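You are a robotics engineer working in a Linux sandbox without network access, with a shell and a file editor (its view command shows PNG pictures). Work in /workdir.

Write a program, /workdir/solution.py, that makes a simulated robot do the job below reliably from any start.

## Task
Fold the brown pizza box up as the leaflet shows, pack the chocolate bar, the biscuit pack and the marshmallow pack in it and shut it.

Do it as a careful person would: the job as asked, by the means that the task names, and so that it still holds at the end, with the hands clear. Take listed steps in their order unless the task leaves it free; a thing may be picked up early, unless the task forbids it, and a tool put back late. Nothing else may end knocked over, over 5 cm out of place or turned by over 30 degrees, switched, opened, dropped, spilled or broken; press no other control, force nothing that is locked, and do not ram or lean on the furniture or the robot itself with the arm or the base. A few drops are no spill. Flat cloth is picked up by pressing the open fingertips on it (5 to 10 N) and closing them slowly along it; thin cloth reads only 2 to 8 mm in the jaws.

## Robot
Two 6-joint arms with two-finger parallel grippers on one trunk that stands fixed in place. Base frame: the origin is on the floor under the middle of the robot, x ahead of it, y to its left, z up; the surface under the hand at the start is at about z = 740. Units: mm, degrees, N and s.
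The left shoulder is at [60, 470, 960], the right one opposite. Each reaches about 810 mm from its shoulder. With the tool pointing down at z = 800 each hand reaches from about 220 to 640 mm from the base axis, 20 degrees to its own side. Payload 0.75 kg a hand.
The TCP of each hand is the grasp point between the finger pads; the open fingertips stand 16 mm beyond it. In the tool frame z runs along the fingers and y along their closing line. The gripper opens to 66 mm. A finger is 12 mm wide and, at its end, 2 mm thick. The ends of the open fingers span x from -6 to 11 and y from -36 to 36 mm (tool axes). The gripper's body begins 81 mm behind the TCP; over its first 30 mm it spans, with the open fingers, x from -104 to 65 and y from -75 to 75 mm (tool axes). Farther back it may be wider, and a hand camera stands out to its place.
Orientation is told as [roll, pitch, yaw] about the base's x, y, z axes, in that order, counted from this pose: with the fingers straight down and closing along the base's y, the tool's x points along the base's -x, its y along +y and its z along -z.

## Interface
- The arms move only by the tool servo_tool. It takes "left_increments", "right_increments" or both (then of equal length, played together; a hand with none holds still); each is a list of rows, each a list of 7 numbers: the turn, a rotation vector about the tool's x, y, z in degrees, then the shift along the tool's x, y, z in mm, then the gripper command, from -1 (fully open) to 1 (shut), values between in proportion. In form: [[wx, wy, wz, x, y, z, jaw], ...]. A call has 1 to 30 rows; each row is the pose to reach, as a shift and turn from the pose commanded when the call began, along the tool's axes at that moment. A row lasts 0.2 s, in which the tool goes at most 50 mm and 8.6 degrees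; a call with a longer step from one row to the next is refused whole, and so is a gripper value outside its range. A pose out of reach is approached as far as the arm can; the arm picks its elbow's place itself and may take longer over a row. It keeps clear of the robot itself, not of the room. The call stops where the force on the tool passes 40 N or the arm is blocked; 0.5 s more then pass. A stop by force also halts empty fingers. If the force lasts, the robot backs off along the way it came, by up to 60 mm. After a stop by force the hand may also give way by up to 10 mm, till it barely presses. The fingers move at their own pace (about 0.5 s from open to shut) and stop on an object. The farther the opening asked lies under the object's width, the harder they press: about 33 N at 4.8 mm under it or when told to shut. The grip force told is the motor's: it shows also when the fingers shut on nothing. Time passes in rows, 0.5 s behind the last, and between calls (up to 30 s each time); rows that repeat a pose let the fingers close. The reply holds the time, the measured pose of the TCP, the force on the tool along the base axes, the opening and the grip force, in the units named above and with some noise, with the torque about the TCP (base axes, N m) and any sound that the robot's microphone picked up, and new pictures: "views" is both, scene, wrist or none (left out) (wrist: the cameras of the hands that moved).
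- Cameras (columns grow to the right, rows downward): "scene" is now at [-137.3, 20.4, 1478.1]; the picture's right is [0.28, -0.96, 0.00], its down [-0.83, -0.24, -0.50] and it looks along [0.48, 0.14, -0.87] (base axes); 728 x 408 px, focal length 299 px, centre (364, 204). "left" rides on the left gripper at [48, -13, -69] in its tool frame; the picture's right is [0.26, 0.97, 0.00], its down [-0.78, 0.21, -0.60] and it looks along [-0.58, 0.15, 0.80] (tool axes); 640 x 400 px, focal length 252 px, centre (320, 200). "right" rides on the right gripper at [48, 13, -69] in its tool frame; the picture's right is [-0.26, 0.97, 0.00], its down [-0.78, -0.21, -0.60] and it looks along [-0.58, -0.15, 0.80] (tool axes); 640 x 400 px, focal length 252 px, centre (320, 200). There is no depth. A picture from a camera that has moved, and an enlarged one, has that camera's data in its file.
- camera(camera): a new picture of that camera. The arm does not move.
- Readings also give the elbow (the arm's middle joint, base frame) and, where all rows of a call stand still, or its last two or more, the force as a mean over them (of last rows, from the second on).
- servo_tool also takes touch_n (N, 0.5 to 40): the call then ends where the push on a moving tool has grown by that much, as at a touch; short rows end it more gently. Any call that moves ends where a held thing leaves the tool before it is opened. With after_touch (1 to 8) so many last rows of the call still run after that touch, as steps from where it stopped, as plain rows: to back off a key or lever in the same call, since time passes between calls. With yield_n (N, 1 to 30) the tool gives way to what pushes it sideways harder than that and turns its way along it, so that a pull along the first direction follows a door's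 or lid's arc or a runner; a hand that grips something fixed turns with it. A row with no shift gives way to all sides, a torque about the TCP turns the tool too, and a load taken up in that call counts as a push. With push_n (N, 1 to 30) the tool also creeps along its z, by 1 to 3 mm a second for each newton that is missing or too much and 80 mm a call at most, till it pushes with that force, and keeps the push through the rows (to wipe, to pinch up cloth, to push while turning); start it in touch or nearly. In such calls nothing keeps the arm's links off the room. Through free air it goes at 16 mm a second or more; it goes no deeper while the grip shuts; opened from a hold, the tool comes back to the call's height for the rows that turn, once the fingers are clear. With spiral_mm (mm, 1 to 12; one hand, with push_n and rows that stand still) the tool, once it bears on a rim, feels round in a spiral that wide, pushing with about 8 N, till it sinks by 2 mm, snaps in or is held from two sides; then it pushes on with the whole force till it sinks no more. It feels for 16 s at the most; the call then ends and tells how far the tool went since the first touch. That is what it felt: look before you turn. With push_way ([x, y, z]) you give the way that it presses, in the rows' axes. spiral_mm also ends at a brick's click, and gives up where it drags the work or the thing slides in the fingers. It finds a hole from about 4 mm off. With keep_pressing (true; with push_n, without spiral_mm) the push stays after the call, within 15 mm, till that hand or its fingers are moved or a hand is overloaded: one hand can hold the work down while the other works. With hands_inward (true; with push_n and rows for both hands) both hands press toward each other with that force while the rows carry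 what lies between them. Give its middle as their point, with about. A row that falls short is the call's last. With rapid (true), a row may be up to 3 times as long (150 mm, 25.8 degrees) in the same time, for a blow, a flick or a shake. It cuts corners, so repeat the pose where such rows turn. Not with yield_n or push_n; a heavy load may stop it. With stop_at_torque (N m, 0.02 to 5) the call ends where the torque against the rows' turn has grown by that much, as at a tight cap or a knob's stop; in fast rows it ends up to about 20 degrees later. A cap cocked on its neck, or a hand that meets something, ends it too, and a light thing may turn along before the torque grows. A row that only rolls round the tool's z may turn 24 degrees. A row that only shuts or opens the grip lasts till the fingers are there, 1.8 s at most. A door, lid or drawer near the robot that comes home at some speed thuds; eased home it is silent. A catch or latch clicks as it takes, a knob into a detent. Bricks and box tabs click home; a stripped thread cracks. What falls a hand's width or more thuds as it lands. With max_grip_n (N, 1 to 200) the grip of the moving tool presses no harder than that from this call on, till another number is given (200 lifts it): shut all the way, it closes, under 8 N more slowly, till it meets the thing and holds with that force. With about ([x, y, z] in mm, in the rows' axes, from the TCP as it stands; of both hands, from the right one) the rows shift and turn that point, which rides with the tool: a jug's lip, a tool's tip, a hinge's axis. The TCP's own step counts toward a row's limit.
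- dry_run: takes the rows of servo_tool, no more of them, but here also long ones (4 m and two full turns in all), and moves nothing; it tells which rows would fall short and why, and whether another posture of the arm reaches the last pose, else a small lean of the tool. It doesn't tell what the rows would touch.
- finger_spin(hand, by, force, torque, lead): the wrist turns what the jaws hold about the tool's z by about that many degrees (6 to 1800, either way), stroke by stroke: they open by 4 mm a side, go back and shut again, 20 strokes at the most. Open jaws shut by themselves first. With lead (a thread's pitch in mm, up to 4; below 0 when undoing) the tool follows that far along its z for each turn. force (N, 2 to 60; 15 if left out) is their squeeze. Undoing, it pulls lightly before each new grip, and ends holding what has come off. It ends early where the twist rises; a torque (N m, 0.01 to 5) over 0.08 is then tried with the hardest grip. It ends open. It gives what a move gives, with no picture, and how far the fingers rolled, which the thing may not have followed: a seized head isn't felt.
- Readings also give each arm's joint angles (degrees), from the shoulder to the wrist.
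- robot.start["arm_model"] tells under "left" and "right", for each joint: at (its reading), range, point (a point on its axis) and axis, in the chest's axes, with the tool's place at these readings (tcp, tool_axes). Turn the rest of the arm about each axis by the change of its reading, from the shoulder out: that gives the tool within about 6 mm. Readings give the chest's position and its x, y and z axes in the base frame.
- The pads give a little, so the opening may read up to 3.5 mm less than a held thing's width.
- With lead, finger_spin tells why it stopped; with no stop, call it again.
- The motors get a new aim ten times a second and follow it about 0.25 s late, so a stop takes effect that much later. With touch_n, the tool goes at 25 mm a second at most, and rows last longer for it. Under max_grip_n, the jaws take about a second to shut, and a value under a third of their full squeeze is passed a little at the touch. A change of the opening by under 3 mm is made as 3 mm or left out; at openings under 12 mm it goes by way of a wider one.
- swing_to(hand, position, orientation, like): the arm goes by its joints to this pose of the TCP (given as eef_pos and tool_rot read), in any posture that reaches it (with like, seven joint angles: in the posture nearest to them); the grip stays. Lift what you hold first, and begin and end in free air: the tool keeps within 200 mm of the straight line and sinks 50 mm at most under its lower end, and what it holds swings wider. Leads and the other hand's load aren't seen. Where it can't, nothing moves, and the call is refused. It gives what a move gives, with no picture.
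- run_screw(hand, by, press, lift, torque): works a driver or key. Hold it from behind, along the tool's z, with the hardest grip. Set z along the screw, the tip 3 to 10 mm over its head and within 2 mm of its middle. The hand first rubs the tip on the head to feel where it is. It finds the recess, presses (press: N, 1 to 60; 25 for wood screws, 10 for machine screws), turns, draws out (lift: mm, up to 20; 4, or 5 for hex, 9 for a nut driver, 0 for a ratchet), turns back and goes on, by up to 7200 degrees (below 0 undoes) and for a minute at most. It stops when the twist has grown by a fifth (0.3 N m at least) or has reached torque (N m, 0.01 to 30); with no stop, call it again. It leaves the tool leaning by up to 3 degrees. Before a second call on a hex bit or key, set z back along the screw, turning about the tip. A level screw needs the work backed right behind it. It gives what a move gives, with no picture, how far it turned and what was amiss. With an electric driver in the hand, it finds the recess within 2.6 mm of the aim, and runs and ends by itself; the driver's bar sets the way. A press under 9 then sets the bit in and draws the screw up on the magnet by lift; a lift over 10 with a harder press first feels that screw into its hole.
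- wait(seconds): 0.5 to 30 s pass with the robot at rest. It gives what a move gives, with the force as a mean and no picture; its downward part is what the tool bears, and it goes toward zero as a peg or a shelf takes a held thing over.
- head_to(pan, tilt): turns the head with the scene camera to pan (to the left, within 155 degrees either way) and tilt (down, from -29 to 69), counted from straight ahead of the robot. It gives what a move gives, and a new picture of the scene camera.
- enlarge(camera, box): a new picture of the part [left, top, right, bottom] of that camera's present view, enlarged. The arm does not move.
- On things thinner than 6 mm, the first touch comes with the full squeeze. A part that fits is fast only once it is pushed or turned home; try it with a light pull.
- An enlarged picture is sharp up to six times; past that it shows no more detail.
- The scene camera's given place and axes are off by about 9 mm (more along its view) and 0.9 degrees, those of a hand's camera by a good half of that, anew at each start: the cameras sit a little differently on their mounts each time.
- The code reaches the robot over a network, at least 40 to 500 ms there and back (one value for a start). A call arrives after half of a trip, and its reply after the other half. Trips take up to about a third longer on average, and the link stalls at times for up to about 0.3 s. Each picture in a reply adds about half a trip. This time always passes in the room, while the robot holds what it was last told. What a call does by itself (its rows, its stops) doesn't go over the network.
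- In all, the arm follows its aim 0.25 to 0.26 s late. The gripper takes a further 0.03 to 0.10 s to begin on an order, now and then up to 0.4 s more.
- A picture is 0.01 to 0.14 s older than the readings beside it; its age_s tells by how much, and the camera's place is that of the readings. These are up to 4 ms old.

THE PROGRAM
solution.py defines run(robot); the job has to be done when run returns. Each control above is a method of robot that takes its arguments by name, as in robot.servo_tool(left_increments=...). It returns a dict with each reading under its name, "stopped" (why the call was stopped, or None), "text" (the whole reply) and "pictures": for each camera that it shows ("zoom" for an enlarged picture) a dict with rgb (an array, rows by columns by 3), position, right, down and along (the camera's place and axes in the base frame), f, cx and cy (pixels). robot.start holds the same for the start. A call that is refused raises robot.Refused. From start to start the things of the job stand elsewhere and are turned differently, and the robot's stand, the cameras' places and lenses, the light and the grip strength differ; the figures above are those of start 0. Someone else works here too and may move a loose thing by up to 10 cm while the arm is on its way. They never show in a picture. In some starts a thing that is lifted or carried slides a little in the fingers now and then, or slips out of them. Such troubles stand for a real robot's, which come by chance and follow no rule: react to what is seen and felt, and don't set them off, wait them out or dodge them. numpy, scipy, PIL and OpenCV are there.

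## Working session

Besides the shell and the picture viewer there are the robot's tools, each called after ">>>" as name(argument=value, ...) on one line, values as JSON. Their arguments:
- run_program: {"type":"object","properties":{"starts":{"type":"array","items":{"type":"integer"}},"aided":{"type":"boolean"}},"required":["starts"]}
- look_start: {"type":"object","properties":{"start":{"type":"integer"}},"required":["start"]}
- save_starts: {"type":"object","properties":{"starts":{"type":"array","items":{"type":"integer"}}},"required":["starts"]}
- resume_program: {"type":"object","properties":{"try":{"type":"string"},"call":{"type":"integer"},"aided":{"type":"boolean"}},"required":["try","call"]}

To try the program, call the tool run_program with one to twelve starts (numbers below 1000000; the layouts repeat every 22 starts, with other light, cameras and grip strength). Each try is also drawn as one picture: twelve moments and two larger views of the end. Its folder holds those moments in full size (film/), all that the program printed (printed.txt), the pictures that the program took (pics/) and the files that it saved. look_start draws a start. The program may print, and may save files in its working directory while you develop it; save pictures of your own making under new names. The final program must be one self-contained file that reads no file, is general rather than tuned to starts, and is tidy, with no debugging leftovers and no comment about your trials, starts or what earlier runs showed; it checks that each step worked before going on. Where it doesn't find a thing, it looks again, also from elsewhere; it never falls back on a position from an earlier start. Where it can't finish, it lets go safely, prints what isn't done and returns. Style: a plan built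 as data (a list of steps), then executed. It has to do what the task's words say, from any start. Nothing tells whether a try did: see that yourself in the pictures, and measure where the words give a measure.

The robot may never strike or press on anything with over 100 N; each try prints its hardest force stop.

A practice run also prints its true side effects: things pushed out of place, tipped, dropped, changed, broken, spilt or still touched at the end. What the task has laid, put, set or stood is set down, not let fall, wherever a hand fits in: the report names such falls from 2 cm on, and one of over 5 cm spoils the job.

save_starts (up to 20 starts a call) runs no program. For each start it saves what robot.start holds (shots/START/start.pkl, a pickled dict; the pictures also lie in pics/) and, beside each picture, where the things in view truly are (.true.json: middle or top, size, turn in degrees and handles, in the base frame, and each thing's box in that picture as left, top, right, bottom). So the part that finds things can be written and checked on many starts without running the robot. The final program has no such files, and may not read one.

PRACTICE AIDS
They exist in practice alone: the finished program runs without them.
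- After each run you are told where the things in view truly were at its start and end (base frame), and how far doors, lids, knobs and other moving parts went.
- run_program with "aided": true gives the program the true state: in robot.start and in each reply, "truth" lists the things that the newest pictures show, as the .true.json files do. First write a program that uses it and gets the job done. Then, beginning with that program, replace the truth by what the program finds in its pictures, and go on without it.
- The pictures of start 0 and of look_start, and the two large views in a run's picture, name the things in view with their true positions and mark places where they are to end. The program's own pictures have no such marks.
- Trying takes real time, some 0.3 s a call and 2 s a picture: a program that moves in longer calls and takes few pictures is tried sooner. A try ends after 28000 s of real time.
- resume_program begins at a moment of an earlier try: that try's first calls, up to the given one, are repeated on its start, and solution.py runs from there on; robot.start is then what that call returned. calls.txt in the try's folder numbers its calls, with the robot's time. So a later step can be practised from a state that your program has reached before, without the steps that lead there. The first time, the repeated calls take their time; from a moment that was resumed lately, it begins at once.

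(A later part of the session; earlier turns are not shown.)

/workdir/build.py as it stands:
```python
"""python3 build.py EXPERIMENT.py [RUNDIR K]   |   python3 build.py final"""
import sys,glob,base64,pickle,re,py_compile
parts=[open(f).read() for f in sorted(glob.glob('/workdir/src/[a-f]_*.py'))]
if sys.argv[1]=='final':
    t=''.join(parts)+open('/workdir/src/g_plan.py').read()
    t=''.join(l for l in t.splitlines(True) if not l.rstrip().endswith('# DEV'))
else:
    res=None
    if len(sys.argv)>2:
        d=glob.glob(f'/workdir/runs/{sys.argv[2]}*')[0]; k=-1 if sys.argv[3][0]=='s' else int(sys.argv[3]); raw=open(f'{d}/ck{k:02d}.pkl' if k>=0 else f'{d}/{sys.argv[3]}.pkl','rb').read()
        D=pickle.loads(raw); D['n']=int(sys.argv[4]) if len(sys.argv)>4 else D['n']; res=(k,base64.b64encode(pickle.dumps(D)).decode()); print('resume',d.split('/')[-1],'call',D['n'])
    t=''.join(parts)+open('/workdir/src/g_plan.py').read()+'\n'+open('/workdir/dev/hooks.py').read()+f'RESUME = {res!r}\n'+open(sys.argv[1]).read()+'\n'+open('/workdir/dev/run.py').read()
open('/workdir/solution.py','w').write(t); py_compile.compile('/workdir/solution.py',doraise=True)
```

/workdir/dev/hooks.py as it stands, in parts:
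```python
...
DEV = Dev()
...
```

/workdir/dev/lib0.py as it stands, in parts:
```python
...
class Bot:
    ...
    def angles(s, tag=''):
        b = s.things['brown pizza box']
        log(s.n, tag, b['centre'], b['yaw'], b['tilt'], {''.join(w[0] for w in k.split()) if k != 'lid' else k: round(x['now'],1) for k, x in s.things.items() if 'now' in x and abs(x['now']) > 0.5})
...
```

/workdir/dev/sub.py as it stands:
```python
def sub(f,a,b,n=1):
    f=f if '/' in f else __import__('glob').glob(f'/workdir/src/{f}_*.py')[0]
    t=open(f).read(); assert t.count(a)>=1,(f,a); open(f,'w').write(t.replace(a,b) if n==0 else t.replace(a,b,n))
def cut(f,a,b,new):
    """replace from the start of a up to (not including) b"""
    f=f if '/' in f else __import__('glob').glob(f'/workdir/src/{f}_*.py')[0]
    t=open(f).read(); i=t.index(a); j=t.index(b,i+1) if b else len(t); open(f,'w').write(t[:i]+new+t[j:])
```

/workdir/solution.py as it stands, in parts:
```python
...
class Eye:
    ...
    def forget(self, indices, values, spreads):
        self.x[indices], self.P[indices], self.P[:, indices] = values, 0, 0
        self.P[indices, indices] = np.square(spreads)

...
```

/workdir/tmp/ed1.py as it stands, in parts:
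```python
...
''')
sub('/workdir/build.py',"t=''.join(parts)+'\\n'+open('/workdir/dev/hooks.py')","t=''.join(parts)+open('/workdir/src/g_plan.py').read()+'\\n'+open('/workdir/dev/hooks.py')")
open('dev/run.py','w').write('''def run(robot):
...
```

```bash
cd /workdir && sed -n 201,402p src/d_eye.py | grep -v "# DEV$"
```

```text
        self.P[self.BOX, self.BOX] += np.square([shift, shift, yaw])
        for name in self.limp:
            self.P[self.index(name), self.index(name)] += 25

    def slacken(self, hand):
        """Allows for an arm's joint offsets having changed with its posture."""
        joints = self.ERROR[hand][:6]
        self.P[joints, joints] += np.square([.15, .15, .15, .4, .4, .4])

    def mount(self, view, x):
        e = x[self.ERROR[view.camera]]
        return view.p + e[6:9], turn(e[9:]) @ view.C

    def camera(self, view, x=None):
        """Where the camera of a view truly is, in the base frame."""
        x = self.x if x is None else x
        e = x[self.ERROR[view.camera]]
        if view.camera == 'scene':
            return view.p + view.C @ e[:3], view.C @ turn(e[3:])
        (p, R), (pm, C) = chain(view.camera, view.q[view.camera] + e[:6])[:2], self.mount(view, x)
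        return p + R @ pm, R @ C

    def scene(self, view, x):
        """The camera in the box frame and the panels' frames; x ends with this picture's own small error."""
        (p, C), (origin, B) = self.camera(view, x), self.box(x)
        return (B.T @ (p + x[-6:-3] - origin), B.T @ turn(x[-3:]) @ C), panel_frames(x[self.ANGLES])

    def hide_arms(self, view):
        hulls = [hull for hand in HANDS for k, hull in enumerate(arm_hulls(hand, view.q[hand] + self.offsets(hand), view.widths[hand]))
                 if hand != view.camera or k < 2] + [PLATE_HULL] + self.carried
        view.hidden = cv2.dilate(view.silhouette(self.camera(view), hulls), np.ones((17, 17)))

    def update(self, view, reaches=(14, 8, 4, 3)):
        """Fits the estimate to a picture; gives the share of the box's outline that matches."""
        if view.open and view.camera not in self.mounted:
            self.forget(self.ERROR[view.camera][6:9], view.find_fingers(), [2, 2, 3])
            self.mounted.add(view.camera)
        self.hide_arms(view)
        own = np.array([.3] * 3 + [.1] * 3) * (1 if view.camera in HANDS else .1)
        prior = np.r_[self.x, np.zeros(6)]
        known = np.diag(np.r_[self.x * 0, own ** -2])
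        known[:-6, :-6] = np.linalg.inv(self.P)
        x, free = prior.copy(), np.r_[self.ERROR[view.camera], self.BOX, self.ANGLES, -6:0]
        for reach in reaches:
            seen, normal, goal = view.card_edges(*self.scene(view, x), reach)
            tips = view.finger_edges(self.mount(view, x)) if view.open else None

            def misses(x):
                pose, frames = self.scene(view, x)
                miss = ((view.project(pose, place(frames, EDGE_PANEL[seen], EDGE_POINT[seen])) - goal) * normal).sum(1)
                if tips:
                    uv = view.project(self.mount(view, x), FINGER_POINT[tips[0]])
                    miss = np.r_[miss, ((uv - tips[2]) * tips[1]).sum(1)]
                return miss
            start, first = x, misses(x)
            J = np.zeros((len(first), len(x)))
            for i in free:
                J[:, i] = (misses(x + .01 * np.eye(len(x))[i]) - first) / .01
            for scale in np.geomspace(reach / 2, max(reach / 6, .7), 5):
                miss = first + J @ (x - start)
                weight = (1 + (miss / scale) ** 2) ** -2 / (6.3 * scale)
                A = known + J.T @ (J * weight[:, None])
                x = x - np.linalg.solve(A, J.T @ (weight * miss) + known @ (x - prior))
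        self.x, self.P = x[:-6], np.linalg.inv(A)[:-6, :-6]
        share = (abs(miss[:len(seen)]) < 1.5).sum() / max(10, view.expected)
        return share

    def calibrate(self, views):
        """Fits pictures from the two hands in turn, three times over; gives their shares, a column for each hand."""
        spread = self.P.copy()
        for k, view in enumerate(views):
            if k < 2:
                self.balance(view, self.box_hulls(), BROWN)
            view.develop(self.gains[view.camera])
            self.update(view, (14, 8, 4, 3) if k > 1 else (36, 24, 14, 8, 4, 3))
        for order in (-1, 1):
            self.P = spread.copy()
            shares = [self.update(view) for view in views[::order]]
        return np.reshape(shares, (-1, 2))

    def flutes(self, view, name, angles):
        """The angle, among these, at which the panel's cut edge shows its flutes best; None if it shows at none."""
        ends = np.c_[CUT_EDGES[name], [CARD / 2] * 2]
        points = np.linspace(*ends, int(np.linalg.norm(ends[1] - ends[0])))
        light, x, ripple = np.log(view.smooth.sum(2)), np.r_[self.x, np.zeros(6)], []
        for x[self.index(name)] in angles:
            pose, frames = self.scene(view, x)
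            uv = view.project(pose, place(frames, [NAMES.index(name)] * len(points), points))[None]
            line, seen = view.sample(light, uv)[0], view.sample(view.hidden, 2 * uv)[0] == 0
            swing = np.minimum(abs(line - cv2.blur(line, (1, 9))[:, 0]), .2)
            ripple.append((swing * seen).sum() / max(seen.sum(), 20))
        ripple = np.array(ripple)
        weight = np.maximum(ripple - .6 * ripple.max(), 0) * (abs(angles - angles[ripple.argmax()]) < 8)
        if ripple.max() > max(.055, 4 * np.median(ripple)):
            return weight @ angles / weight.sum()

    def overlap(self, view, x):
        """How much of the box's outline, as it should be seen, is filled with card."""
        pose, frames = self.scene(view, np.r_[x, np.zeros(6)])
        return (view.tone * (view.silhouette(pose, card_hulls(frames)) > view.hidden)[::2, ::2]).sum()

    def search(self, view, names, shift):
        """Tries the box in many places and these creases at many angles, for a start from which a fit succeeds."""
        self.hide_arms(view)
        steps = [([self.index(name)], np.arange(*SWING.get(name, (-5, 125)), 5.)[:, None], 0) for name in names]
        if {'back', 'lid'} <= set(names):
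            steps.insert(0, ([self.index('back'), self.index('lid')], np.mgrid[0:91:10, -10:91:10].reshape(2, -1).T, 0))
        steps += [([i], np.linspace(-span, span, 13)[:, None], 1) for i, span in zip(self.BOX, (shift, shift, shift / 4))]
        for _ in range(3):
            for i, values, relative in steps:
                tries = np.tile(self.x, (len(values) + 1, 1))
                tries[1:, i] = values + relative * self.x[i]
                self.x = max(tries, key=lambda x: self.overlap(view, x) - view.f / 2400 * abs(x[i] - self.x[i]).sum())
        for name in names:
            self.expect(name, self.angle(name), max(5, self.doubt(name)))

    def table_map(self, view, image, height=0.):
        """A picture laid on the table, as a map."""
        return view.sample(image, view.project(self.camera(view), np.dstack([MAP, np.full(MAP.shape[:2], TABLE + height)])))

    def find_box(self, view, turns):
        """Seeks the box all over the table, folded as it is thought to be and turned by these angles; gives the fit, up to 1."""
        self.hide_arms(view)
        card = (view.redness > 0) & (view.redness < .33) & (view.blueness < -.1) & (view.blueness > -.55)
        seen = self.table_map(view, np.float32((card * 1. - (view.redness < GREEN[0] / 2)) * (view.hidden[::2, ::2] == 0)), CARD)
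        lens, hulls = self.camera(view)[0] - self.box()[0] - CARD * Z, card_hulls(panel_frames(self.x[self.ANGLES]))
        best = (-np.inf,)
        for yaw in self.x[self.BOX[2]] + turns:
            shape = np.zeros((201, 201), np.uint8)
            for hull in hulls:
                rays = hull @ turn(Z * yaw).T - CARD * Z - lens
                shadow = lens[:2] - rays[:, :2] * lens[2] / rays[:, 2:]
                cv2.fillConvexPoly(shape, cv2.convexHull(np.int32(np.round(shadow[:, ::-1] / CELL + 100))), 1)
            score = share_of(seen, 2. * shape - cv2.dilate(shape, np.ones((9, 9))))
            best = max(best, (score.max(), *MAP[np.unravel_index(score.argmax(), score.shape)], yaw))
        self.forget(self.BOX, best[1:], [20, 20, 4])
        return best[0]

    def in_sight(self, view):
        """The pixels that show neither the robot nor the box."""
        self.hide_arms(view)
        box = cv2.dilate(view.silhouette(self.camera(view), self.box_hulls()), np.ones((7, 7)))
        return (box | view.hidden)[::2, ::2] == 0

    def solid(self, view, height=0.):
        """A map with 1 wherever a thing shows on the table, other than the box."""
        return np.float32(self.table_map(view, np.float32(self.in_sight(view) & (view.redness > GREEN[0] / 2)), height) > .5)

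    def bulk(self, view):
        """The same for things that are too large for a pack, as the leaflet is."""
        solid = self.solid(view)
        return solid * cv2.dilate(cv2.erode(solid, disc(18)), disc(27))

    def bare(self, view):
        """The same for the bare table; the floor beside it is darker, or less green."""
        green = np.float32(self.in_sight(view) & (np.hypot(view.redness - GREEN[0], view.blueness - GREEN[1]) < .08))
        green, light = self.table_map(view, green) > .5, self.table_map(view, np.log(view.green))
        around = green & (np.linalg.norm(MAP - self.x[self.BOX[:2]], axis=2) < 350)
        return np.float32(green & (abs(light - np.median(light[around])) < .28))

    def pack_colour(self, view, name):
        """For each pixel: 1 if it has the colour of that pack, -1 if that of the table, else 0."""
        glare = view.rgb[..., 0] > 246                  # its red is stronger than the picture tells
        red, blue = np.where(glare, .06, view.redness - BROWN[0]), view.blueness - BROWN[1]
        hue, (low, high) = blue - np.minimum(red, .1), PACKS[name][1]
        return np.float32(np.where((red < -.14) & (red + blue < 0), -1, (low < hue) & (hue < high) & (red > -.12)))

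    def seek_pack(self, view, name, colour):
        """The place that has most of that pack's colour, and least around it that is not the table: x, y, yaw."""
        own = self.table_map(view, np.float32(colour > 0), 12) * (1 - cv2.dilate(self.bulk(view), disc(3))) * (MAP[..., 0] > PLATE[0])
        other, best = self.solid(view, 12), (-np.inf,)
        for yaw in range(0, 180, 6):
            beyond = beyond_box(yaw, PACKS[name][0][:2])
            score = share_of(own, beyond < 0) - .8 * share_of(other, (beyond > 14) & (beyond < 30))
            best = max(best, (score.max(), *MAP[np.unravel_index(score.argmax(), score.shape)], yaw))
        return np.array(best[1:], float)

    def fit_pack(self, view, name, pose=None):
        """Shifts a pack's outline till it covers most of its colour; gives the pose and how well it fits, up to 1."""
        colour, camera = self.pack_colour(view, name) * self.in_sight(view), self.camera(view)
        pose = self.seek_pack(view, name, colour) if pose is None else pose

        def cover(pose):
            mask = view.silhouette(camera, [pack_hull(name, pose)])[::2, ::2] > 0
            return colour[mask].sum(), max((view.hidden[::2, ::2][mask] == 0).sum(), .85 * mask.sum(), 250)
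        for step in (12, 8, 5, 3, 3, 2, 1, 1, .5):
            for way in (turn(Z * pose[2]) * [1, 1, .7]).T:
                pose = max((pose + k * step * way for k in (0, -1, 1)), key=lambda pose: cover(pose)[0])
        return pose, np.divide(*cover(pose))

    def in_tray(self, view, name):
        """How much of that pack's top shows in the tray, up to about 1. Card in shade is as yellow as a pack, but darker."""
        (origin, B), (length, width, _) = self.box(), PACKS[name][0]
        self.hide_arms(view)
        box, tray = [(view.silhouette(self.camera(view), hulls) > view.hidden)[::2, ::2]
                     for hulls in (self.box_hulls(), [block((-89, -89, 54), (89, 89, 54)) @ B.T + origin])]
        light, blue = view.green / np.median(view.green[box]), view.blueness - BROWN[1]
        own = (self.pack_colour(view, name) > 0) & ((blue > .38) | (light > 1.45) | (light > 1.1) & (abs(blue) > .12))
        return own[tray].sum() / max(1, tray.sum()) * 178 ** 2 / (length * width)
```

```bash
cd /workdir && cat > tmp/e.py <<'E'
exec(open('dev/sub.py').read())
sub('d','turned by these angles; gives the fit, up to 1."""','turned by these angles."""')
sub('d','        self.forget(self.BOX, best[1:], [20, 20, 4])\n        return best[0]\n','        self.forget(self.BOX, best[1:], [20, 20, 4])\n')
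sub('/workdir/build.py',"endswith('# DEV'))\n","endswith('# DEV'))\n    t=re.sub(r'(?m)^( +)(\\w+) = (.*)\\n\\1return \\2\\n', r'\\1return \\3\\n', t)\n")
E
python3 tmp/e.py; grep -n "find_box" src/*.py dev/hooks.py | cut -c1-120; cp solution.py tmp/before.py; python3 build.py final; diff tmp/before.py solution.py; diff tmp/solution_108.py solution.py | grep -c "^[<>]"; grep -n "#" solution.py | grep -v "^[0-9]*:# ---\|# -----" | sed 's/.*#/#/' | cut -c1-130
```

```text
src/d_eye.py:324:    def find_box(self, view, turns):
src/f_job.py:131:            self.eye.find_box(self.overview, turns)
483,484c483
<         share = (abs(miss[:len(seen)]) < 1.5).sum() / max(10, view.expected)
<         return share
---
>         return (abs(miss[:len(seen)]) < 1.5).sum() / max(10, view.expected)
540c539
<         """Seeks the box all over the table, folded as it is thought to be and turned by these angles; gives the fit, up to 1."""
---
>         """Seeks the box all over the table, folded as it is thought to be and turned by these angles."""
555d553
<         return best[0]
857,858c855
<         share = self.eye.update(self.view, **options)
<         return share
---
>         return self.eye.update(self.view, **options)
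94
# front edge and top of the plate that bears the arms
# N m per degree
# how far friction keeps each joint behind its aim
# a fingertip's edge along the tool's z
# Each panel: the panel it hangs on, a point of its crease, the way it lies from there, its flat outlines.
# The floor's angle is how far the tray is rocked up about the back wall's crease.
# A stretch of the cut edge that faces up when a panel stands: its ends on the flat blank.
# Each pack: its length, width and height, and the range of its hue (blue over red, counted from the card's).
# card, robot's plate and table: logs of red and blue over green
# x and y of each cell in a map of the table
# 1 on card, -1 off it
# its red is stronger than the picture tells
# where both arms reach all of the box: x, y, yaw
# pan and tilt from which the head looks, in turn
# how far from its shoulder a fingertip can touch a pack
# the most that is asked of an arm; friction takes up a part of it
# how far the card is to keep from the leaflet
# the angle at which a panel stays once it has been pried up
# the least angle of the front wall from which it can be rolled over
# how deep a panel is pinched
# how far below its top a pack is gripped
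# the opening with which the fingers span the flap's crease
# The way of the flap into the box: the lid's slope, the flap's angle and the fingertip's place on it; rows to get there.
# so near its shoulder, the right hand would dig in
# a hand that sticks is pressed less
# a row late, as the jaws answer sooner than the arm
# the jaws have stopped on the slanting panel
# a wrist joint would have to pass its end
# the flat walls bend them outward
# it has been rolled over before: the outer finger leads
# it has slid off the rim
# the creases settle
# back on the table with it
# the flap may have been folded further
# how near its station the box has to be: x, y, yaw
# Each step: what it does, how near its station the box is brought first (None: left where it is), action, arguments.
```

```bash
cd /workdir && python3 build.py final && cp solution.py tmp/solution_v13.py && wc -l solution.py && grep -c DEV solution.py; python3 -c "import ast;ast.parse(open('solution.py').read());print('ok')"
```

```text
1829 solution.py
0
ok
```

>>> run_program(starts=[462,463,464,465,466,467,468,469,470,471,472,473])

```text
start 462: the program ran to its end; ended at 1336 s after 522 calls; force stops 0; side effects: none; picture: runs/115_start462/film.png
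truly, at the start (base frame, mm): brown pizza box middle [374.0, -32.0, 741.0], turned 157.0 degrees; chocolate bar middle [315.0, 269.0, 748.0], turned -56.0 degrees; brown pizza box inside top [373.0, -34.0, 743.0], turned 157.0 degrees; biscuit pack middle [423.0, 298.0, 751.0], turned -69.0 degrees; marshmallow pack middle [528.0, 350.0, 751.0], turned 77.0 degrees; brown pizza box back wall middle [326.0, -145.0, 741.0], turned to -0.0 degrees (shut 90.0, open 0.0); brown pizza box right side middle [266.0, 14.0, 741.0], turned to -0.0 degrees (shut 90.0, open 0.0); brown pizza box left side middle [482.0, -78.0, 741.0], turned to 0.0 degrees (shut 90.0, open 0.0); brown pizza box right back ear middle [219.0, -99.0, 741.0], turned to 0.0 degrees (shut 90.0, open 0.0); brown pizza box front wall middle [422.0, 81.0, 741.0], turned to -0.0 degrees (shut 90.0, open 0.0); brown pizza box left back ear middle [434.0, -190.0, 741.0], turned to 0.0 degrees (shut 90.0, open 0.0); brown pizza box wall top middle [433.0, 107.0, 741.0], turned to 0.0 degrees (shut 90.0, open 0.0); brown pizza box right front ear middle [314.0, 126.0, 741.0], turned to -0.0 degrees (shut 90.0, open 0.0); brown pizza box left front ear middle [529.0, 35.0, 741.0], turned to -0.0 degrees (shut 90.0, open 0.0); brown pizza box lid middle [281.0, -252.0, 741.0], turned to -0.0 degrees (shut 90.0, open 0.0); brown pizza box inner wall middle [444.0, 133.0, 741.0], turned to 0.0 degrees (shut 90.0, open 0.0)
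truly, at the end (base frame, mm): brown pizza box middle [427.0, -35.0, 741.0], turned -179.0 degrees; chocolate bar middle [480.0, -41.0, 751.0], turned 91.0 degrees; biscuit pack middle [439.0, -40.0, 754.0], turned 91.0 degrees; marshmallow pack middle [384.0, -38.0, 754.0], turned 91.0 degrees; brown pizza box right back ear middle [365.0, -129.0, 767.0], turned to 89.5 degrees (shut 90.0, open 0.0); brown pizza box wall top middle [426.0, 59.0, 793.0], turned to 88.2 degrees (shut 90.0, open 0.0); brown pizza box back wall middle [429.0, -132.0, 767.0], turned to 87.5 degrees (shut 90.0, open 0.0); brown pizza box front wall middle [426.0, 62.0, 767.0], turned to 89.4 degrees (shut 90.0, open 0.0); brown pizza box inner wall middle [426.0, 55.0, 768.0], turned to 91.0 degrees (shut 90.0, open 0.0); brown pizza box lid flap middle [426.0, 51.0, 771.0], turned to 87.1 degrees (shut 90.0, open 0.0); brown pizza box left back ear middle [492.0, -127.0, 767.0], turned to 89.4 degrees (shut 90.0, open 0.0)
truly, parts that move: brown pizza box back wall turns from 90 (shut) to 0 (open) degrees: -0 at the start, -2.3 to 90.5 on the way, 87.5 at the end; brown pizza box right side turns from 90 (shut) to 0 (open) degrees: -0 at the start, -0 to 160 on the way, 89.1 at the end; brown pizza box left side turns from 90 (shut) to 0 (open) degrees: 0 at the start, 0 to 158.8 on the way, 89.6 at the end; brown pizza box right back ear turns from 90 (shut) to 0 (open) degrees: 0 at the start, -70.3 to 152.1 on the way, 89.5 at the end; brown pizza box front wall turns from 90 (shut) to 0 (open) degrees: -0 at the start, -0.2 to 90.6 on the way, 89.4 at the end; brown pizza box left back ear turns from 90 (shut) to 0 (open) degrees: 0 at the start, -65.2 to 153.3 on the way, 89.4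 at the end; brown pizza box wall top turns from 90 (shut) to 0 (open) degrees: 0 at the start, -1 to 89.8 on the way, 88.2 at the end; brown pizza box right front ear turns from 90 (shut) to 0 (open) degrees: -0 at the start, -69.9 to 149 on the way, 89.6 at the end
The box is folded, packed and shut.

start 463: the program ran to its end; ended at 1225 s after 505 calls; force stops 0; side effects: none; picture: runs/115_start463/film.png
truly, at the start (base frame, mm): brown pizza box middle [362.0, -20.0, 741.0], turned -177.0 degrees; chocolate bar middle [323.0, 336.0, 748.0], turned 59.0 degrees; brown pizza box inside top [362.0, -21.0, 743.0], turned -177.0 degrees; biscuit pack middle [520.0, 216.0, 751.0], turned 3.0 degrees; marshmallow pack middle [592.0, 326.0, 751.0], turned 46.0 degrees; brown pizza box right side middle [245.0, -25.0, 741.0], turned to 0.0 degrees (shut 90.0, open 0.0); brown pizza box front wall middle [357.0, 102.0, 741.0], turned to -0.0 degrees (shut 90.0, open 0.0); brown pizza box back wall middle [368.0, -142.0, 741.0], turned to -0.0 degrees (shut 90.0, open 0.0); brown pizza box left side middle [479.0, -15.0, 741.0], turned to 0.0 degrees (shut 90.0, open 0.0); brown pizza box wall top middle [355.0, 131.0, 741.0], turned to 0.0 degrees (shut 90.0, open 0.0); brown pizza box right front ear middle [240.0, 97.0, 741.0], turned to -0.0 degrees (shut 90.0, open 0.0); brown pizza box right back ear middle [251.0, -147.0, 741.0], turned to 0.0 degrees (shut 90.0, open 0.0); brown pizza box left front ear middle [473.0, 108.0, 741.0], turned to -0.0 degrees (shut 90.0, open 0.0); brown pizza box inner wall middle [354.0, 160.0, 741.0], turned to 0.0 degrees (shut 90.0, open 0.0); brown pizza box left back ear middle [484.0,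 -136.0, 741.0], turned to 0.0 degrees (shut 90.0, open 0.0); brown pizza box lid middle [373.0, -259.0, 741.0], turned to -0.0 degrees (shut 90.0, open 0.0)
truly, at the end (base frame, mm): brown pizza box middle [434.0, -47.0, 741.0], turned 178.0 degrees; chocolate bar middle [485.0, -49.0, 751.0], turned 89.0 degrees; marshmallow pack middle [389.0, -55.0, 754.0], turned -92.0 degrees; brown pizza box wall top middle [437.0, 46.0, 793.0], turned to 88.2 degrees (shut 90.0, open 0.0); brown pizza box back wall middle [431.0, -145.0, 767.0], turned to 87.5 degrees (shut 90.0, open 0.0); brown pizza box front wall middle [437.0, 50.0, 767.0], turned to 89.4 degrees (shut 90.0, open 0.0); brown pizza box inner wall middle [437.0, 43.0, 768.0], turned to 91.0 degrees (shut 90.0, open 0.0); brown pizza box lid flap middle [437.0, 38.0, 771.0], turned to 87.1 degrees (shut 90.0, open 0.0); brown pizza box left back ear middle [494.0, -143.0, 767.0], turned to 89.5 degrees (shut 90.0, open 0.0)
truly, parts that move: brown pizza box right side turns from 90 (shut) to 0 (open) degrees: 0 at the start, 0 to 162.1 on the way, 89.1 at the end; brown pizza box front wall turns from 90 (shut) to 0 (open) degrees: -0 at the start, -0.3 to 90.6 on the way, 89.4 at the end; brown pizza box back wall turns from 90 (shut) to 0 (open) degrees: -0 at the start, -2.4 to 90.5 on the way, 87.5 at the end; brown pizza box left side turns from 90 (shut) to 0 (open) degrees: 0 at the start, 0 to 152.7 on the way, 90 at the end; brown pizza box wall top turns from 90 (shut) to 0 (open) degrees: 0 at the start, -0.2 to 89.8 on the way, 88.2 at the end; brown pizza box right front ear turns from 90 (shut) to 0 (open) degrees: -0 at the start, -77.3 to 150.9 on the way, 89.6 at the end; brown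 pizza box right back ear turns from 90 (shut) to 0 (open) degrees: 0 at the start, -77.7 to 150.8 on the way, 89.4 at the end; brown pizza box left front ear turns from 90 (shut) to 0 (open) degrees: -0 at the start, -44.5 to 153 on the way, 89.6 at the end
The box is folded, packed and shut.

start 464: the program ran to its end; ended at 1314 s after 519 calls; force stops 0; side effects: none; picture: runs/115_start464/film.png
truly, at the start (base frame, mm): brown pizza box middle [416.0, -28.0, 741.0], turned 167.0 degrees; chocolate bar middle [250.0, 296.0, 748.0], turned -74.0 degrees; brown pizza box inside top [416.0, -29.0, 743.0], turned 167.0 degrees; biscuit pack middle [335.0, 285.0, 751.0], turned -102.0 degrees; marshmallow pack middle [497.0, 266.0, 751.0], turned -69.0 degrees; brown pizza box right side middle [302.0, -2.0, 741.0], turned to -0.0 degrees (shut 90.0, open 0.0); brown pizza box right back ear middle [275.0, -121.0, 741.0], turned to 0.0 degrees (shut 90.0, open 0.0); brown pizza box right front ear middle [329.0, 118.0, 741.0], turned to -0.0 degrees (shut 90.0, open 0.0); brown pizza box back wall middle [389.0, -147.0, 741.0], turned to -0.0 degrees (shut 90.0, open 0.0); brown pizza box front wall middle [443.0, 92.0, 741.0], turned to -0.0 degrees (shut 90.0, open 0.0); brown pizza box wall top middle [450.0, 120.0, 741.0], turned to 0.0 degrees (shut 90.0, open 0.0); brown pizza box inner wall middle [456.0, 148.0, 741.0], turned to 0.0 degrees (shut 90.0, open 0.0); brown pizza box right lid wing middle [258.0, -241.0, 741.0], turned to 0.0 degrees (shut 90.0, open 0.0); brown pizza box left side middle [531.0, -53.0, 741.0], turned to 0.0 degrees (shut 90.0, open 0.0); brown pizza box lid middle [364.0, -261.0, 741.0],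 turned to -0.0 degrees (shut 90.0, open 0.0); brown pizza box left back ear middle [504.0, -172.0, 741.0], turned to 0.0 degrees (shut 90.0, open 0.0)
truly, at the end (base frame, mm): brown pizza box middle [421.0, -42.0, 741.0], turned -179.0 degrees; chocolate bar middle [474.0, -47.0, 751.0], turned 89.0 degrees; biscuit pack middle [433.0, -46.0, 754.0], turned -91.0 degrees; marshmallow pack middle [378.0, -41.0, 754.0], turned -90.0 degrees; brown pizza box right back ear middle [359.0, -136.0, 767.0], turned to 89.5 degrees (shut 90.0, open 0.0); brown pizza box back wall middle [422.0, -139.0, 767.0], turned to 87.6 degrees (shut 90.0, open 0.0); brown pizza box wall top middle [420.0, 52.0, 793.0], turned to 88.0 degrees (shut 90.0, open 0.0); brown pizza box front wall middle [420.0, 55.0, 767.0], turned to 89.4 degrees (shut 90.0, open 0.0); brown pizza box inner wall middle [420.0, 48.0, 768.0], turned to 91.2 degrees (shut 90.0, open 0.0); brown pizza box lid flap middle [420.0, 44.0, 771.0], turned to 87.1 degrees (shut 90.0, open 0.0); brown pizza box left back ear middle [485.0, -135.0, 767.0], turned to 89.5 degrees (shut 90.0, open 0.0)
truly, parts that move: brown pizza box right side turns from 90 (shut) to 0 (open) degrees: -0 at the start, -0 to 161.8 on the way, 89 at the end; brown pizza box right back ear turns from 90 (shut) to 0 (open) degrees: 0 at the start, -76.7 to 149.8 on the way, 89.5 at the end; brown pizza box right front ear turns from 90 (shut) to 0 (open) degrees: -0 at the start, -76.3 to 149.9 on the way, 89.6 at the end; brown pizza box back wall turns from 90 (shut) to 0 (open) degrees: -0 at the start, -2.8 to 90.5 on the way, 87.6 at the end; brown pizza box front wall turns from 90 (shut) to 0 (open) degrees: -0 at the start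, -0.1 to 90.6 on the way, 89.4 at the end; brown pizza box wall top turns from 90 (shut) to 0 (open) degrees: 0 at the start, -0.7 to 89.5 on the way, 88 at the end; brown pizza box inner wall turns from 90 (shut) to 0 (open) degrees: 0 at the start, 0 to 125.1 on the way, 91.2 at the end; brown pizza box right lid wing turns from 90 (shut) to 0 (open) degrees: 0 at the start, 0 to 160.3 on the way, 95.3 at the end
pack the marshmallow pack: a move ended early: stopped in row 8 (left hand): the held thing left the tool; the commanded pose is now the measured one
The box is folded, packed and shut.

start 465: the program ran to its end; ended at 1272 s after 510 calls; force stops 0; side effects: none; picture: runs/115_start465/film.png
truly, at the start (base frame, mm): brown pizza box middle [472.0, -42.0, 741.0], turned -180.0 degrees; chocolate bar middle [362.0, 315.0, 748.0], turned -61.0 degrees; brown pizza box inside top [472.0, -44.0, 743.0], turned -180.0 degrees; biscuit pack middle [511.0, 312.0, 751.0], turned -92.0 degrees; marshmallow pack middle [621.0, 256.0, 751.0], turned 51.0 degrees; brown pizza box right side middle [355.0, -43.0, 741.0], turned to 0.0 degrees (shut 90.0, open 0.0); brown pizza box right back ear middle [356.0, -165.0, 741.0], turned to 0.0 degrees (shut 90.0, open 0.0); brown pizza box right front ear middle [354.0, 79.0, 741.0], turned to -0.0 degrees (shut 90.0, open 0.0); brown pizza box inner wall middle [471.0, 137.0, 741.0], turned to 0.0 degrees (shut 90.0, open 0.0); brown pizza box back wall middle [473.0, -165.0, 741.0], turned to -0.0 degrees (shut 90.0, open 0.0); brown pizza box front wall middle [471.0, 80.0, 741.0], turned to -0.0 degrees (shut 90.0, open 0.0); brown pizza box wall top middle [471.0, 109.0, 741.0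], turned to -0.0 degrees (shut 90.0, open 0.0); brown pizza box left side middle [589.0, -41.0, 741.0], turned to 0.0 degrees (shut 90.0, open 0.0); brown pizza box right lid wing middle [367.0, -286.0, 741.0], turned to 0.0 degrees (shut 90.0, open 0.0); brown pizza box left back ear middle [590.0, -163.0, 741.0], turned to 0.0 degrees (shut 90.0, open 0.0); brown pizza box lid middle [474.0, -282.0, 741.0], turned to -0.0 degrees (shut 90.0, open 0.0)
truly, at the end (base frame, mm): brown pizza box middle [421.0, -39.0, 741.0], turned -179.0 degrees; chocolate bar middle [474.0, -39.0, 751.0], turned -89.0 degrees; biscuit pack middle [433.0, -44.0, 754.0], turned -89.0 degrees; marshmallow pack middle [377.0, -45.0, 754.0], turned -90.0 degrees; brown pizza box wall top middle [420.0, 55.0, 793.0], turned to 88.5 degrees (shut 90.0, open 0.0); brown pizza box back wall middle [422.0, -136.0, 767.0], turned to 87.5 degrees (shut 90.0, open 0.0); brown pizza box front wall middle [420.0, 58.0, 767.0], turned to 89.4 degrees (shut 90.0, open 0.0); brown pizza box inner wall middle [420.0, 51.0, 768.0], turned to 90.7 degrees (shut 90.0, open 0.0); brown pizza box lid flap middle [420.0, 47.0, 771.0], turned to 87.2 degrees (shut 90.0, open 0.0); brown pizza box left back ear middle [486.0, -131.0, 767.0], turned to 89.4 degrees (shut 90.0, open 0.0)
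truly, parts that move: brown pizza box right side turns from 90 (shut) to 0 (open) degrees: 0 at the start, 0 to 161.5 on the way, 89.1 at the end; brown pizza box right back ear turns from 90 (shut) to 0 (open) degrees: 0 at the start, -75.5 to 150.5 on the way, 89.5 at the end; brown pizza box right front ear turns from 90 (shut) to 0 (open) degrees: -0 at the start, -75.1 to 149.8 on the way, 89.6 at the end; brown pizza box inner wall turns from 90 (shut) to 0 (open) degrees: 0 at the start, -0.1 to 121.8 on the way, 90.7 at the end; brown pizza box back wall turns from 90 (shut) to 0 (open) degrees: -0 at the start, -2.2 to 90.5 on the way, 87.5 at the end; brown pizza box front wall turns from 90 (shut) to 0 (open) degrees: -0 at the start, -0.1 to 90.6 on the way, 89.4 at the end; brown pizza box wall top turns from 90 (shut) to 0 (open) degrees: -0 at the start, -0.4 to 89.9 on the way, 88.5 at the end; brown pizza box left side turns from 90 (shut) to 0 (open) degrees: 0 at the start, 0 to 158.2 on the way, 89.3 at the end
pack the chocolate bar: the chocolate bar is no longer where it was
The box is folded, packed and shut.

start 466: the program ran to its end; ended at 1314 s after 522 calls; force stops 0; side effects: none; picture: runs/115_start466/film.png
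truly, at the start (base frame, mm): brown pizza box middle [418.0, -15.0, 741.0], turned -178.0 degrees; chocolate bar middle [315.0, 324.0, 748.0], turned -45.0 degrees; brown pizza box inside top [418.0, -17.0, 743.0], turned -178.0 degrees; biscuit pack middle [441.0, 355.0, 751.0], turned 83.0 degrees; marshmallow pack middle [556.0, 320.0, 751.0], turned 75.0 degrees; brown pizza box right side middle [301.0, -20.0, 741.0], turned to 0.0 degrees (shut 90.0, open 0.0); brown pizza box right back ear middle [306.0, -142.0, 741.0], turned to 0.0 degrees (shut 90.0, open 0.0); brown pizza box inner wall middle [410.0, 164.0, 741.0], turned to 0.0 degrees (shut 90.0, open 0.0); brown pizza box right front ear middle [295.0, 102.0, 741.0], turned to -0.0 degrees (shut 90.0, open 0.0); brown pizza box wall top middle [411.0, 136.0, 741.0], turned to -0.0 degrees (shut 90.0, open 0.0); brown pizza box back wall middle [423.0, -137.0, 741.0], turned to -0.0 degrees (shut 90.0, open 0.0); brown pizza box front wall middle [412.0, 107.0, 741.0], turned to -0.0 degrees (shut 90.0, open 0.0); brown pizza box right lid wing middle [321.0, -262.0, 741.0], turned to 0.0 degrees (shut 90.0, open 0.0); brown pizza box left front ear middle [529.0, 112.0, 741.0], turned to -0.0 degrees (shut 90.0, open 0.0); brown pizza box left side middle [535.0, -10.0, 741.0], turned to 0.0 degrees (shut 90.0, open 0.0); brown pizza box lid middle [428.0, -254.0, 741.0], turned to -0.0 degrees (shut 90.0, open 0.0)
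truly, at the end (base frame, mm): brown pizza box middle [426.0, -36.0, 741.0], turned 180.0 degrees; chocolate bar middle [480.0, -44.0, 751.0], turned 90.0 degrees; brown pizza box inside top [426.0, -38.0, 743.0], turned 180.0 degrees; biscuit pack middle [439.0, -40.0, 754.0], turned 90.0 degrees; marshmallow pack middle [382.0, -36.0, 754.0], turned 90.0 degrees; brown pizza box right back ear middle [362.0, -129.0, 767.0], turned to 89.4 degrees (shut 90.0, open 0.0); brown pizza box wall top middle [427.0, 58.0, 793.0], turned to 88.8 degrees (shut 90.0, open 0.0); brown pizza box back wall middle [426.0, -134.0, 767.0], turned to 87.5 degrees (shut 90.0, open 0.0); brown pizza box front wall middle [427.0, 61.0, 767.0], turned to 89.4 degrees (shut 90.0, open 0.0); brown pizza box inner wall middle [427.0, 54.0, 768.0], turned to 90.4 degrees (shut 90.0, open 0.0); brown pizza box lid flap middle [427.0, 49.0, 772.0], turned to 87.4 degrees (shut 90.0, open 0.0); brown pizza box left back ear middle [489.0, -130.0, 767.0], turned to 89.4 degrees (shut 90.0, open 0.0)
truly, parts that move: brown pizza box right side turns from 90 (shut) to 0 (open) degrees: 0 at the start, 0 to 161.2 on the way, 89.1 at the end; brown pizza box right back ear turns from 90 (shut) to 0 (open) degrees: 0 at the start, -74.6 to 151.6 on the way, 89.4 at the end; brown pizza box inner wall turns from 90 (shut) to 0 (open) degrees: 0 at the start, -0.1 to 122.1 on the way, 90.4 at the end; brown pizza box right front ear turns from 90 (shut) to 0 (open) degrees: -0 at the start, -74.2 to 149.3 on the way, 89.6 at the end; brown pizza box wall top turns from 90 (shut) to 0 (open) degrees: -0 at the start, -0.8 to 90.3 on the way, 88.8 at the end; brown pizza box back wall turns from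 90 (shut) to 0 (open) degrees: -0 at the start, -2.3 to 90.5 on the way, 87.5 at the end; brown pizza box front wall turns from 90 (shut) to 0 (open) degrees: -0 at the start, -0.1 to 90.6 on the way, 89.4 at the end; brown pizza box right lid wing turns from 90 (shut) to 0 (open) degrees: 0 at the start, 0 to 161.4 on the way, 95.2 at the end
The box is folded, packed and shut.

start 467: the program ran to its end; ended at 1500 s after 575 calls; force stops 0; side effects: none; picture: runs/115_start467/film.png
truly, at the start (base frame, mm): brown pizza box middle [372.0, -40.0, 741.0], turned 157.0 degrees; chocolate bar middle [275.0, 259.0, 748.0], turned -108.0 degrees; brown pizza box inside top [371.0, -41.0, 743.0], turned 157.0 degrees; biscuit pack middle [449.0, 409.0, 751.0], turned -81.0 degrees; marshmallow pack middle [431.0, 251.0, 751.0], turned 173.0 degrees; brown pizza box right side middle [264.0, 6.0, 741.0], turned to 0.0 degrees (shut 90.0, open 0.0); brown pizza box right front ear middle [312.0, 119.0, 741.0], turned to -0.0 degrees (shut 90.0, open 0.0); brown pizza box right back ear middle [216.0, -106.0, 741.0], turned to 0.0 degrees (shut 90.0, open 0.0); brown pizza box front wall middle [419.0, 73.0, 741.0], turned to -0.0 degrees (shut 90.0, open 0.0); brown pizza box back wall middle [324.0, -152.0, 741.0], turned to -0.0 degrees (shut 90.0, open 0.0); brown pizza box wall top middle [431.0, 100.0, 741.0], turned to -0.0 degrees (shut 90.0, open 0.0); brown pizza box inner wall middle [442.0, 126.0, 741.0], turned to 0.0 degrees (shut 90.0, open 0.0); brown pizza box left side middle [479.0, -85.0, 741.0], turned to 0.0 degrees (shut 90.0, open 0.0); brown pizza box left front ear middle [527.0, 27.0, 741.0], turned to -0.0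 degrees (shut 90.0, open 0.0); brown pizza box left back ear middle [431.0, -197.0, 741.0], turned to 0.0 degrees (shut 90.0, open 0.0); brown pizza box right lid wing middle [178.0, -221.0, 741.0], turned to 0.0 degrees (shut 90.0, open 0.0)
truly, at the end (base frame, mm): brown pizza box middle [423.0, -40.0, 741.0], turned 179.0 degrees; chocolate bar middle [474.0, -45.0, 751.0], turned -90.0 degrees; biscuit pack middle [433.0, -44.0, 754.0], turned 90.0 degrees; marshmallow pack middle [379.0, -43.0, 754.0], turned -92.0 degrees; brown pizza box back wall middle [421.0, -138.0, 767.0], turned to 87.6 degrees (shut 90.0, open 0.0); brown pizza box wall top middle [425.0, 53.0, 792.0], turned to 92.3 degrees (shut 90.0, open 0.0); brown pizza box front wall middle [426.0, 56.0, 767.0], turned to 89.4 degrees (shut 90.0, open 0.0); brown pizza box inner wall middle [425.0, 49.0, 767.0], turned to 86.9 degrees (shut 90.0, open 0.0); brown pizza box lid flap middle [425.0, 45.0, 769.0], turned to 86.6 degrees (shut 90.0, open 0.0)
truly, parts that move: brown pizza box right side turns from 90 (shut) to 0 (open) degrees: 0 at the start, 0 to 161.6 on the way, 89.4 at the end; brown pizza box right front ear turns from 90 (shut) to 0 (open) degrees: -0 at the start, -75.7 to 149 on the way, 89.6 at the end; brown pizza box right back ear turns from 90 (shut) to 0 (open) degrees: 0 at the start, -76.1 to 151.2 on the way, 89.4 at the end; brown pizza box front wall turns from 90 (shut) to 0 (open) degrees: -0 at the start, -0.3 to 90.6 on the way, 89.4 at the end; brown pizza box back wall turns from 90 (shut) to 0 (open) degrees: -0 at the start, -2.2 to 90.5 on the way, 87.6 at the end; brown pizza box wall top turns from 90 (shut) to 0 (open) degrees: -0 at the start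, -0.3 to 94 on the way, 92.3 at the end; brown pizza box inner wall turns from 90 (shut) to 0 (open) degrees: 0 at the start, 0 to 122.6 on the way, 86.9 at the end; brown pizza box left side turns from 90 (shut) to 0 (open) degrees: 0 at the start, 0 to 158.8 on the way, 89.8 at the end
The box is folded, packed and shut.

start 468: the program ran to its end; ended at 1303 s after 535 calls; force stops 0; side effects: none; picture: runs/115_start468/film.png
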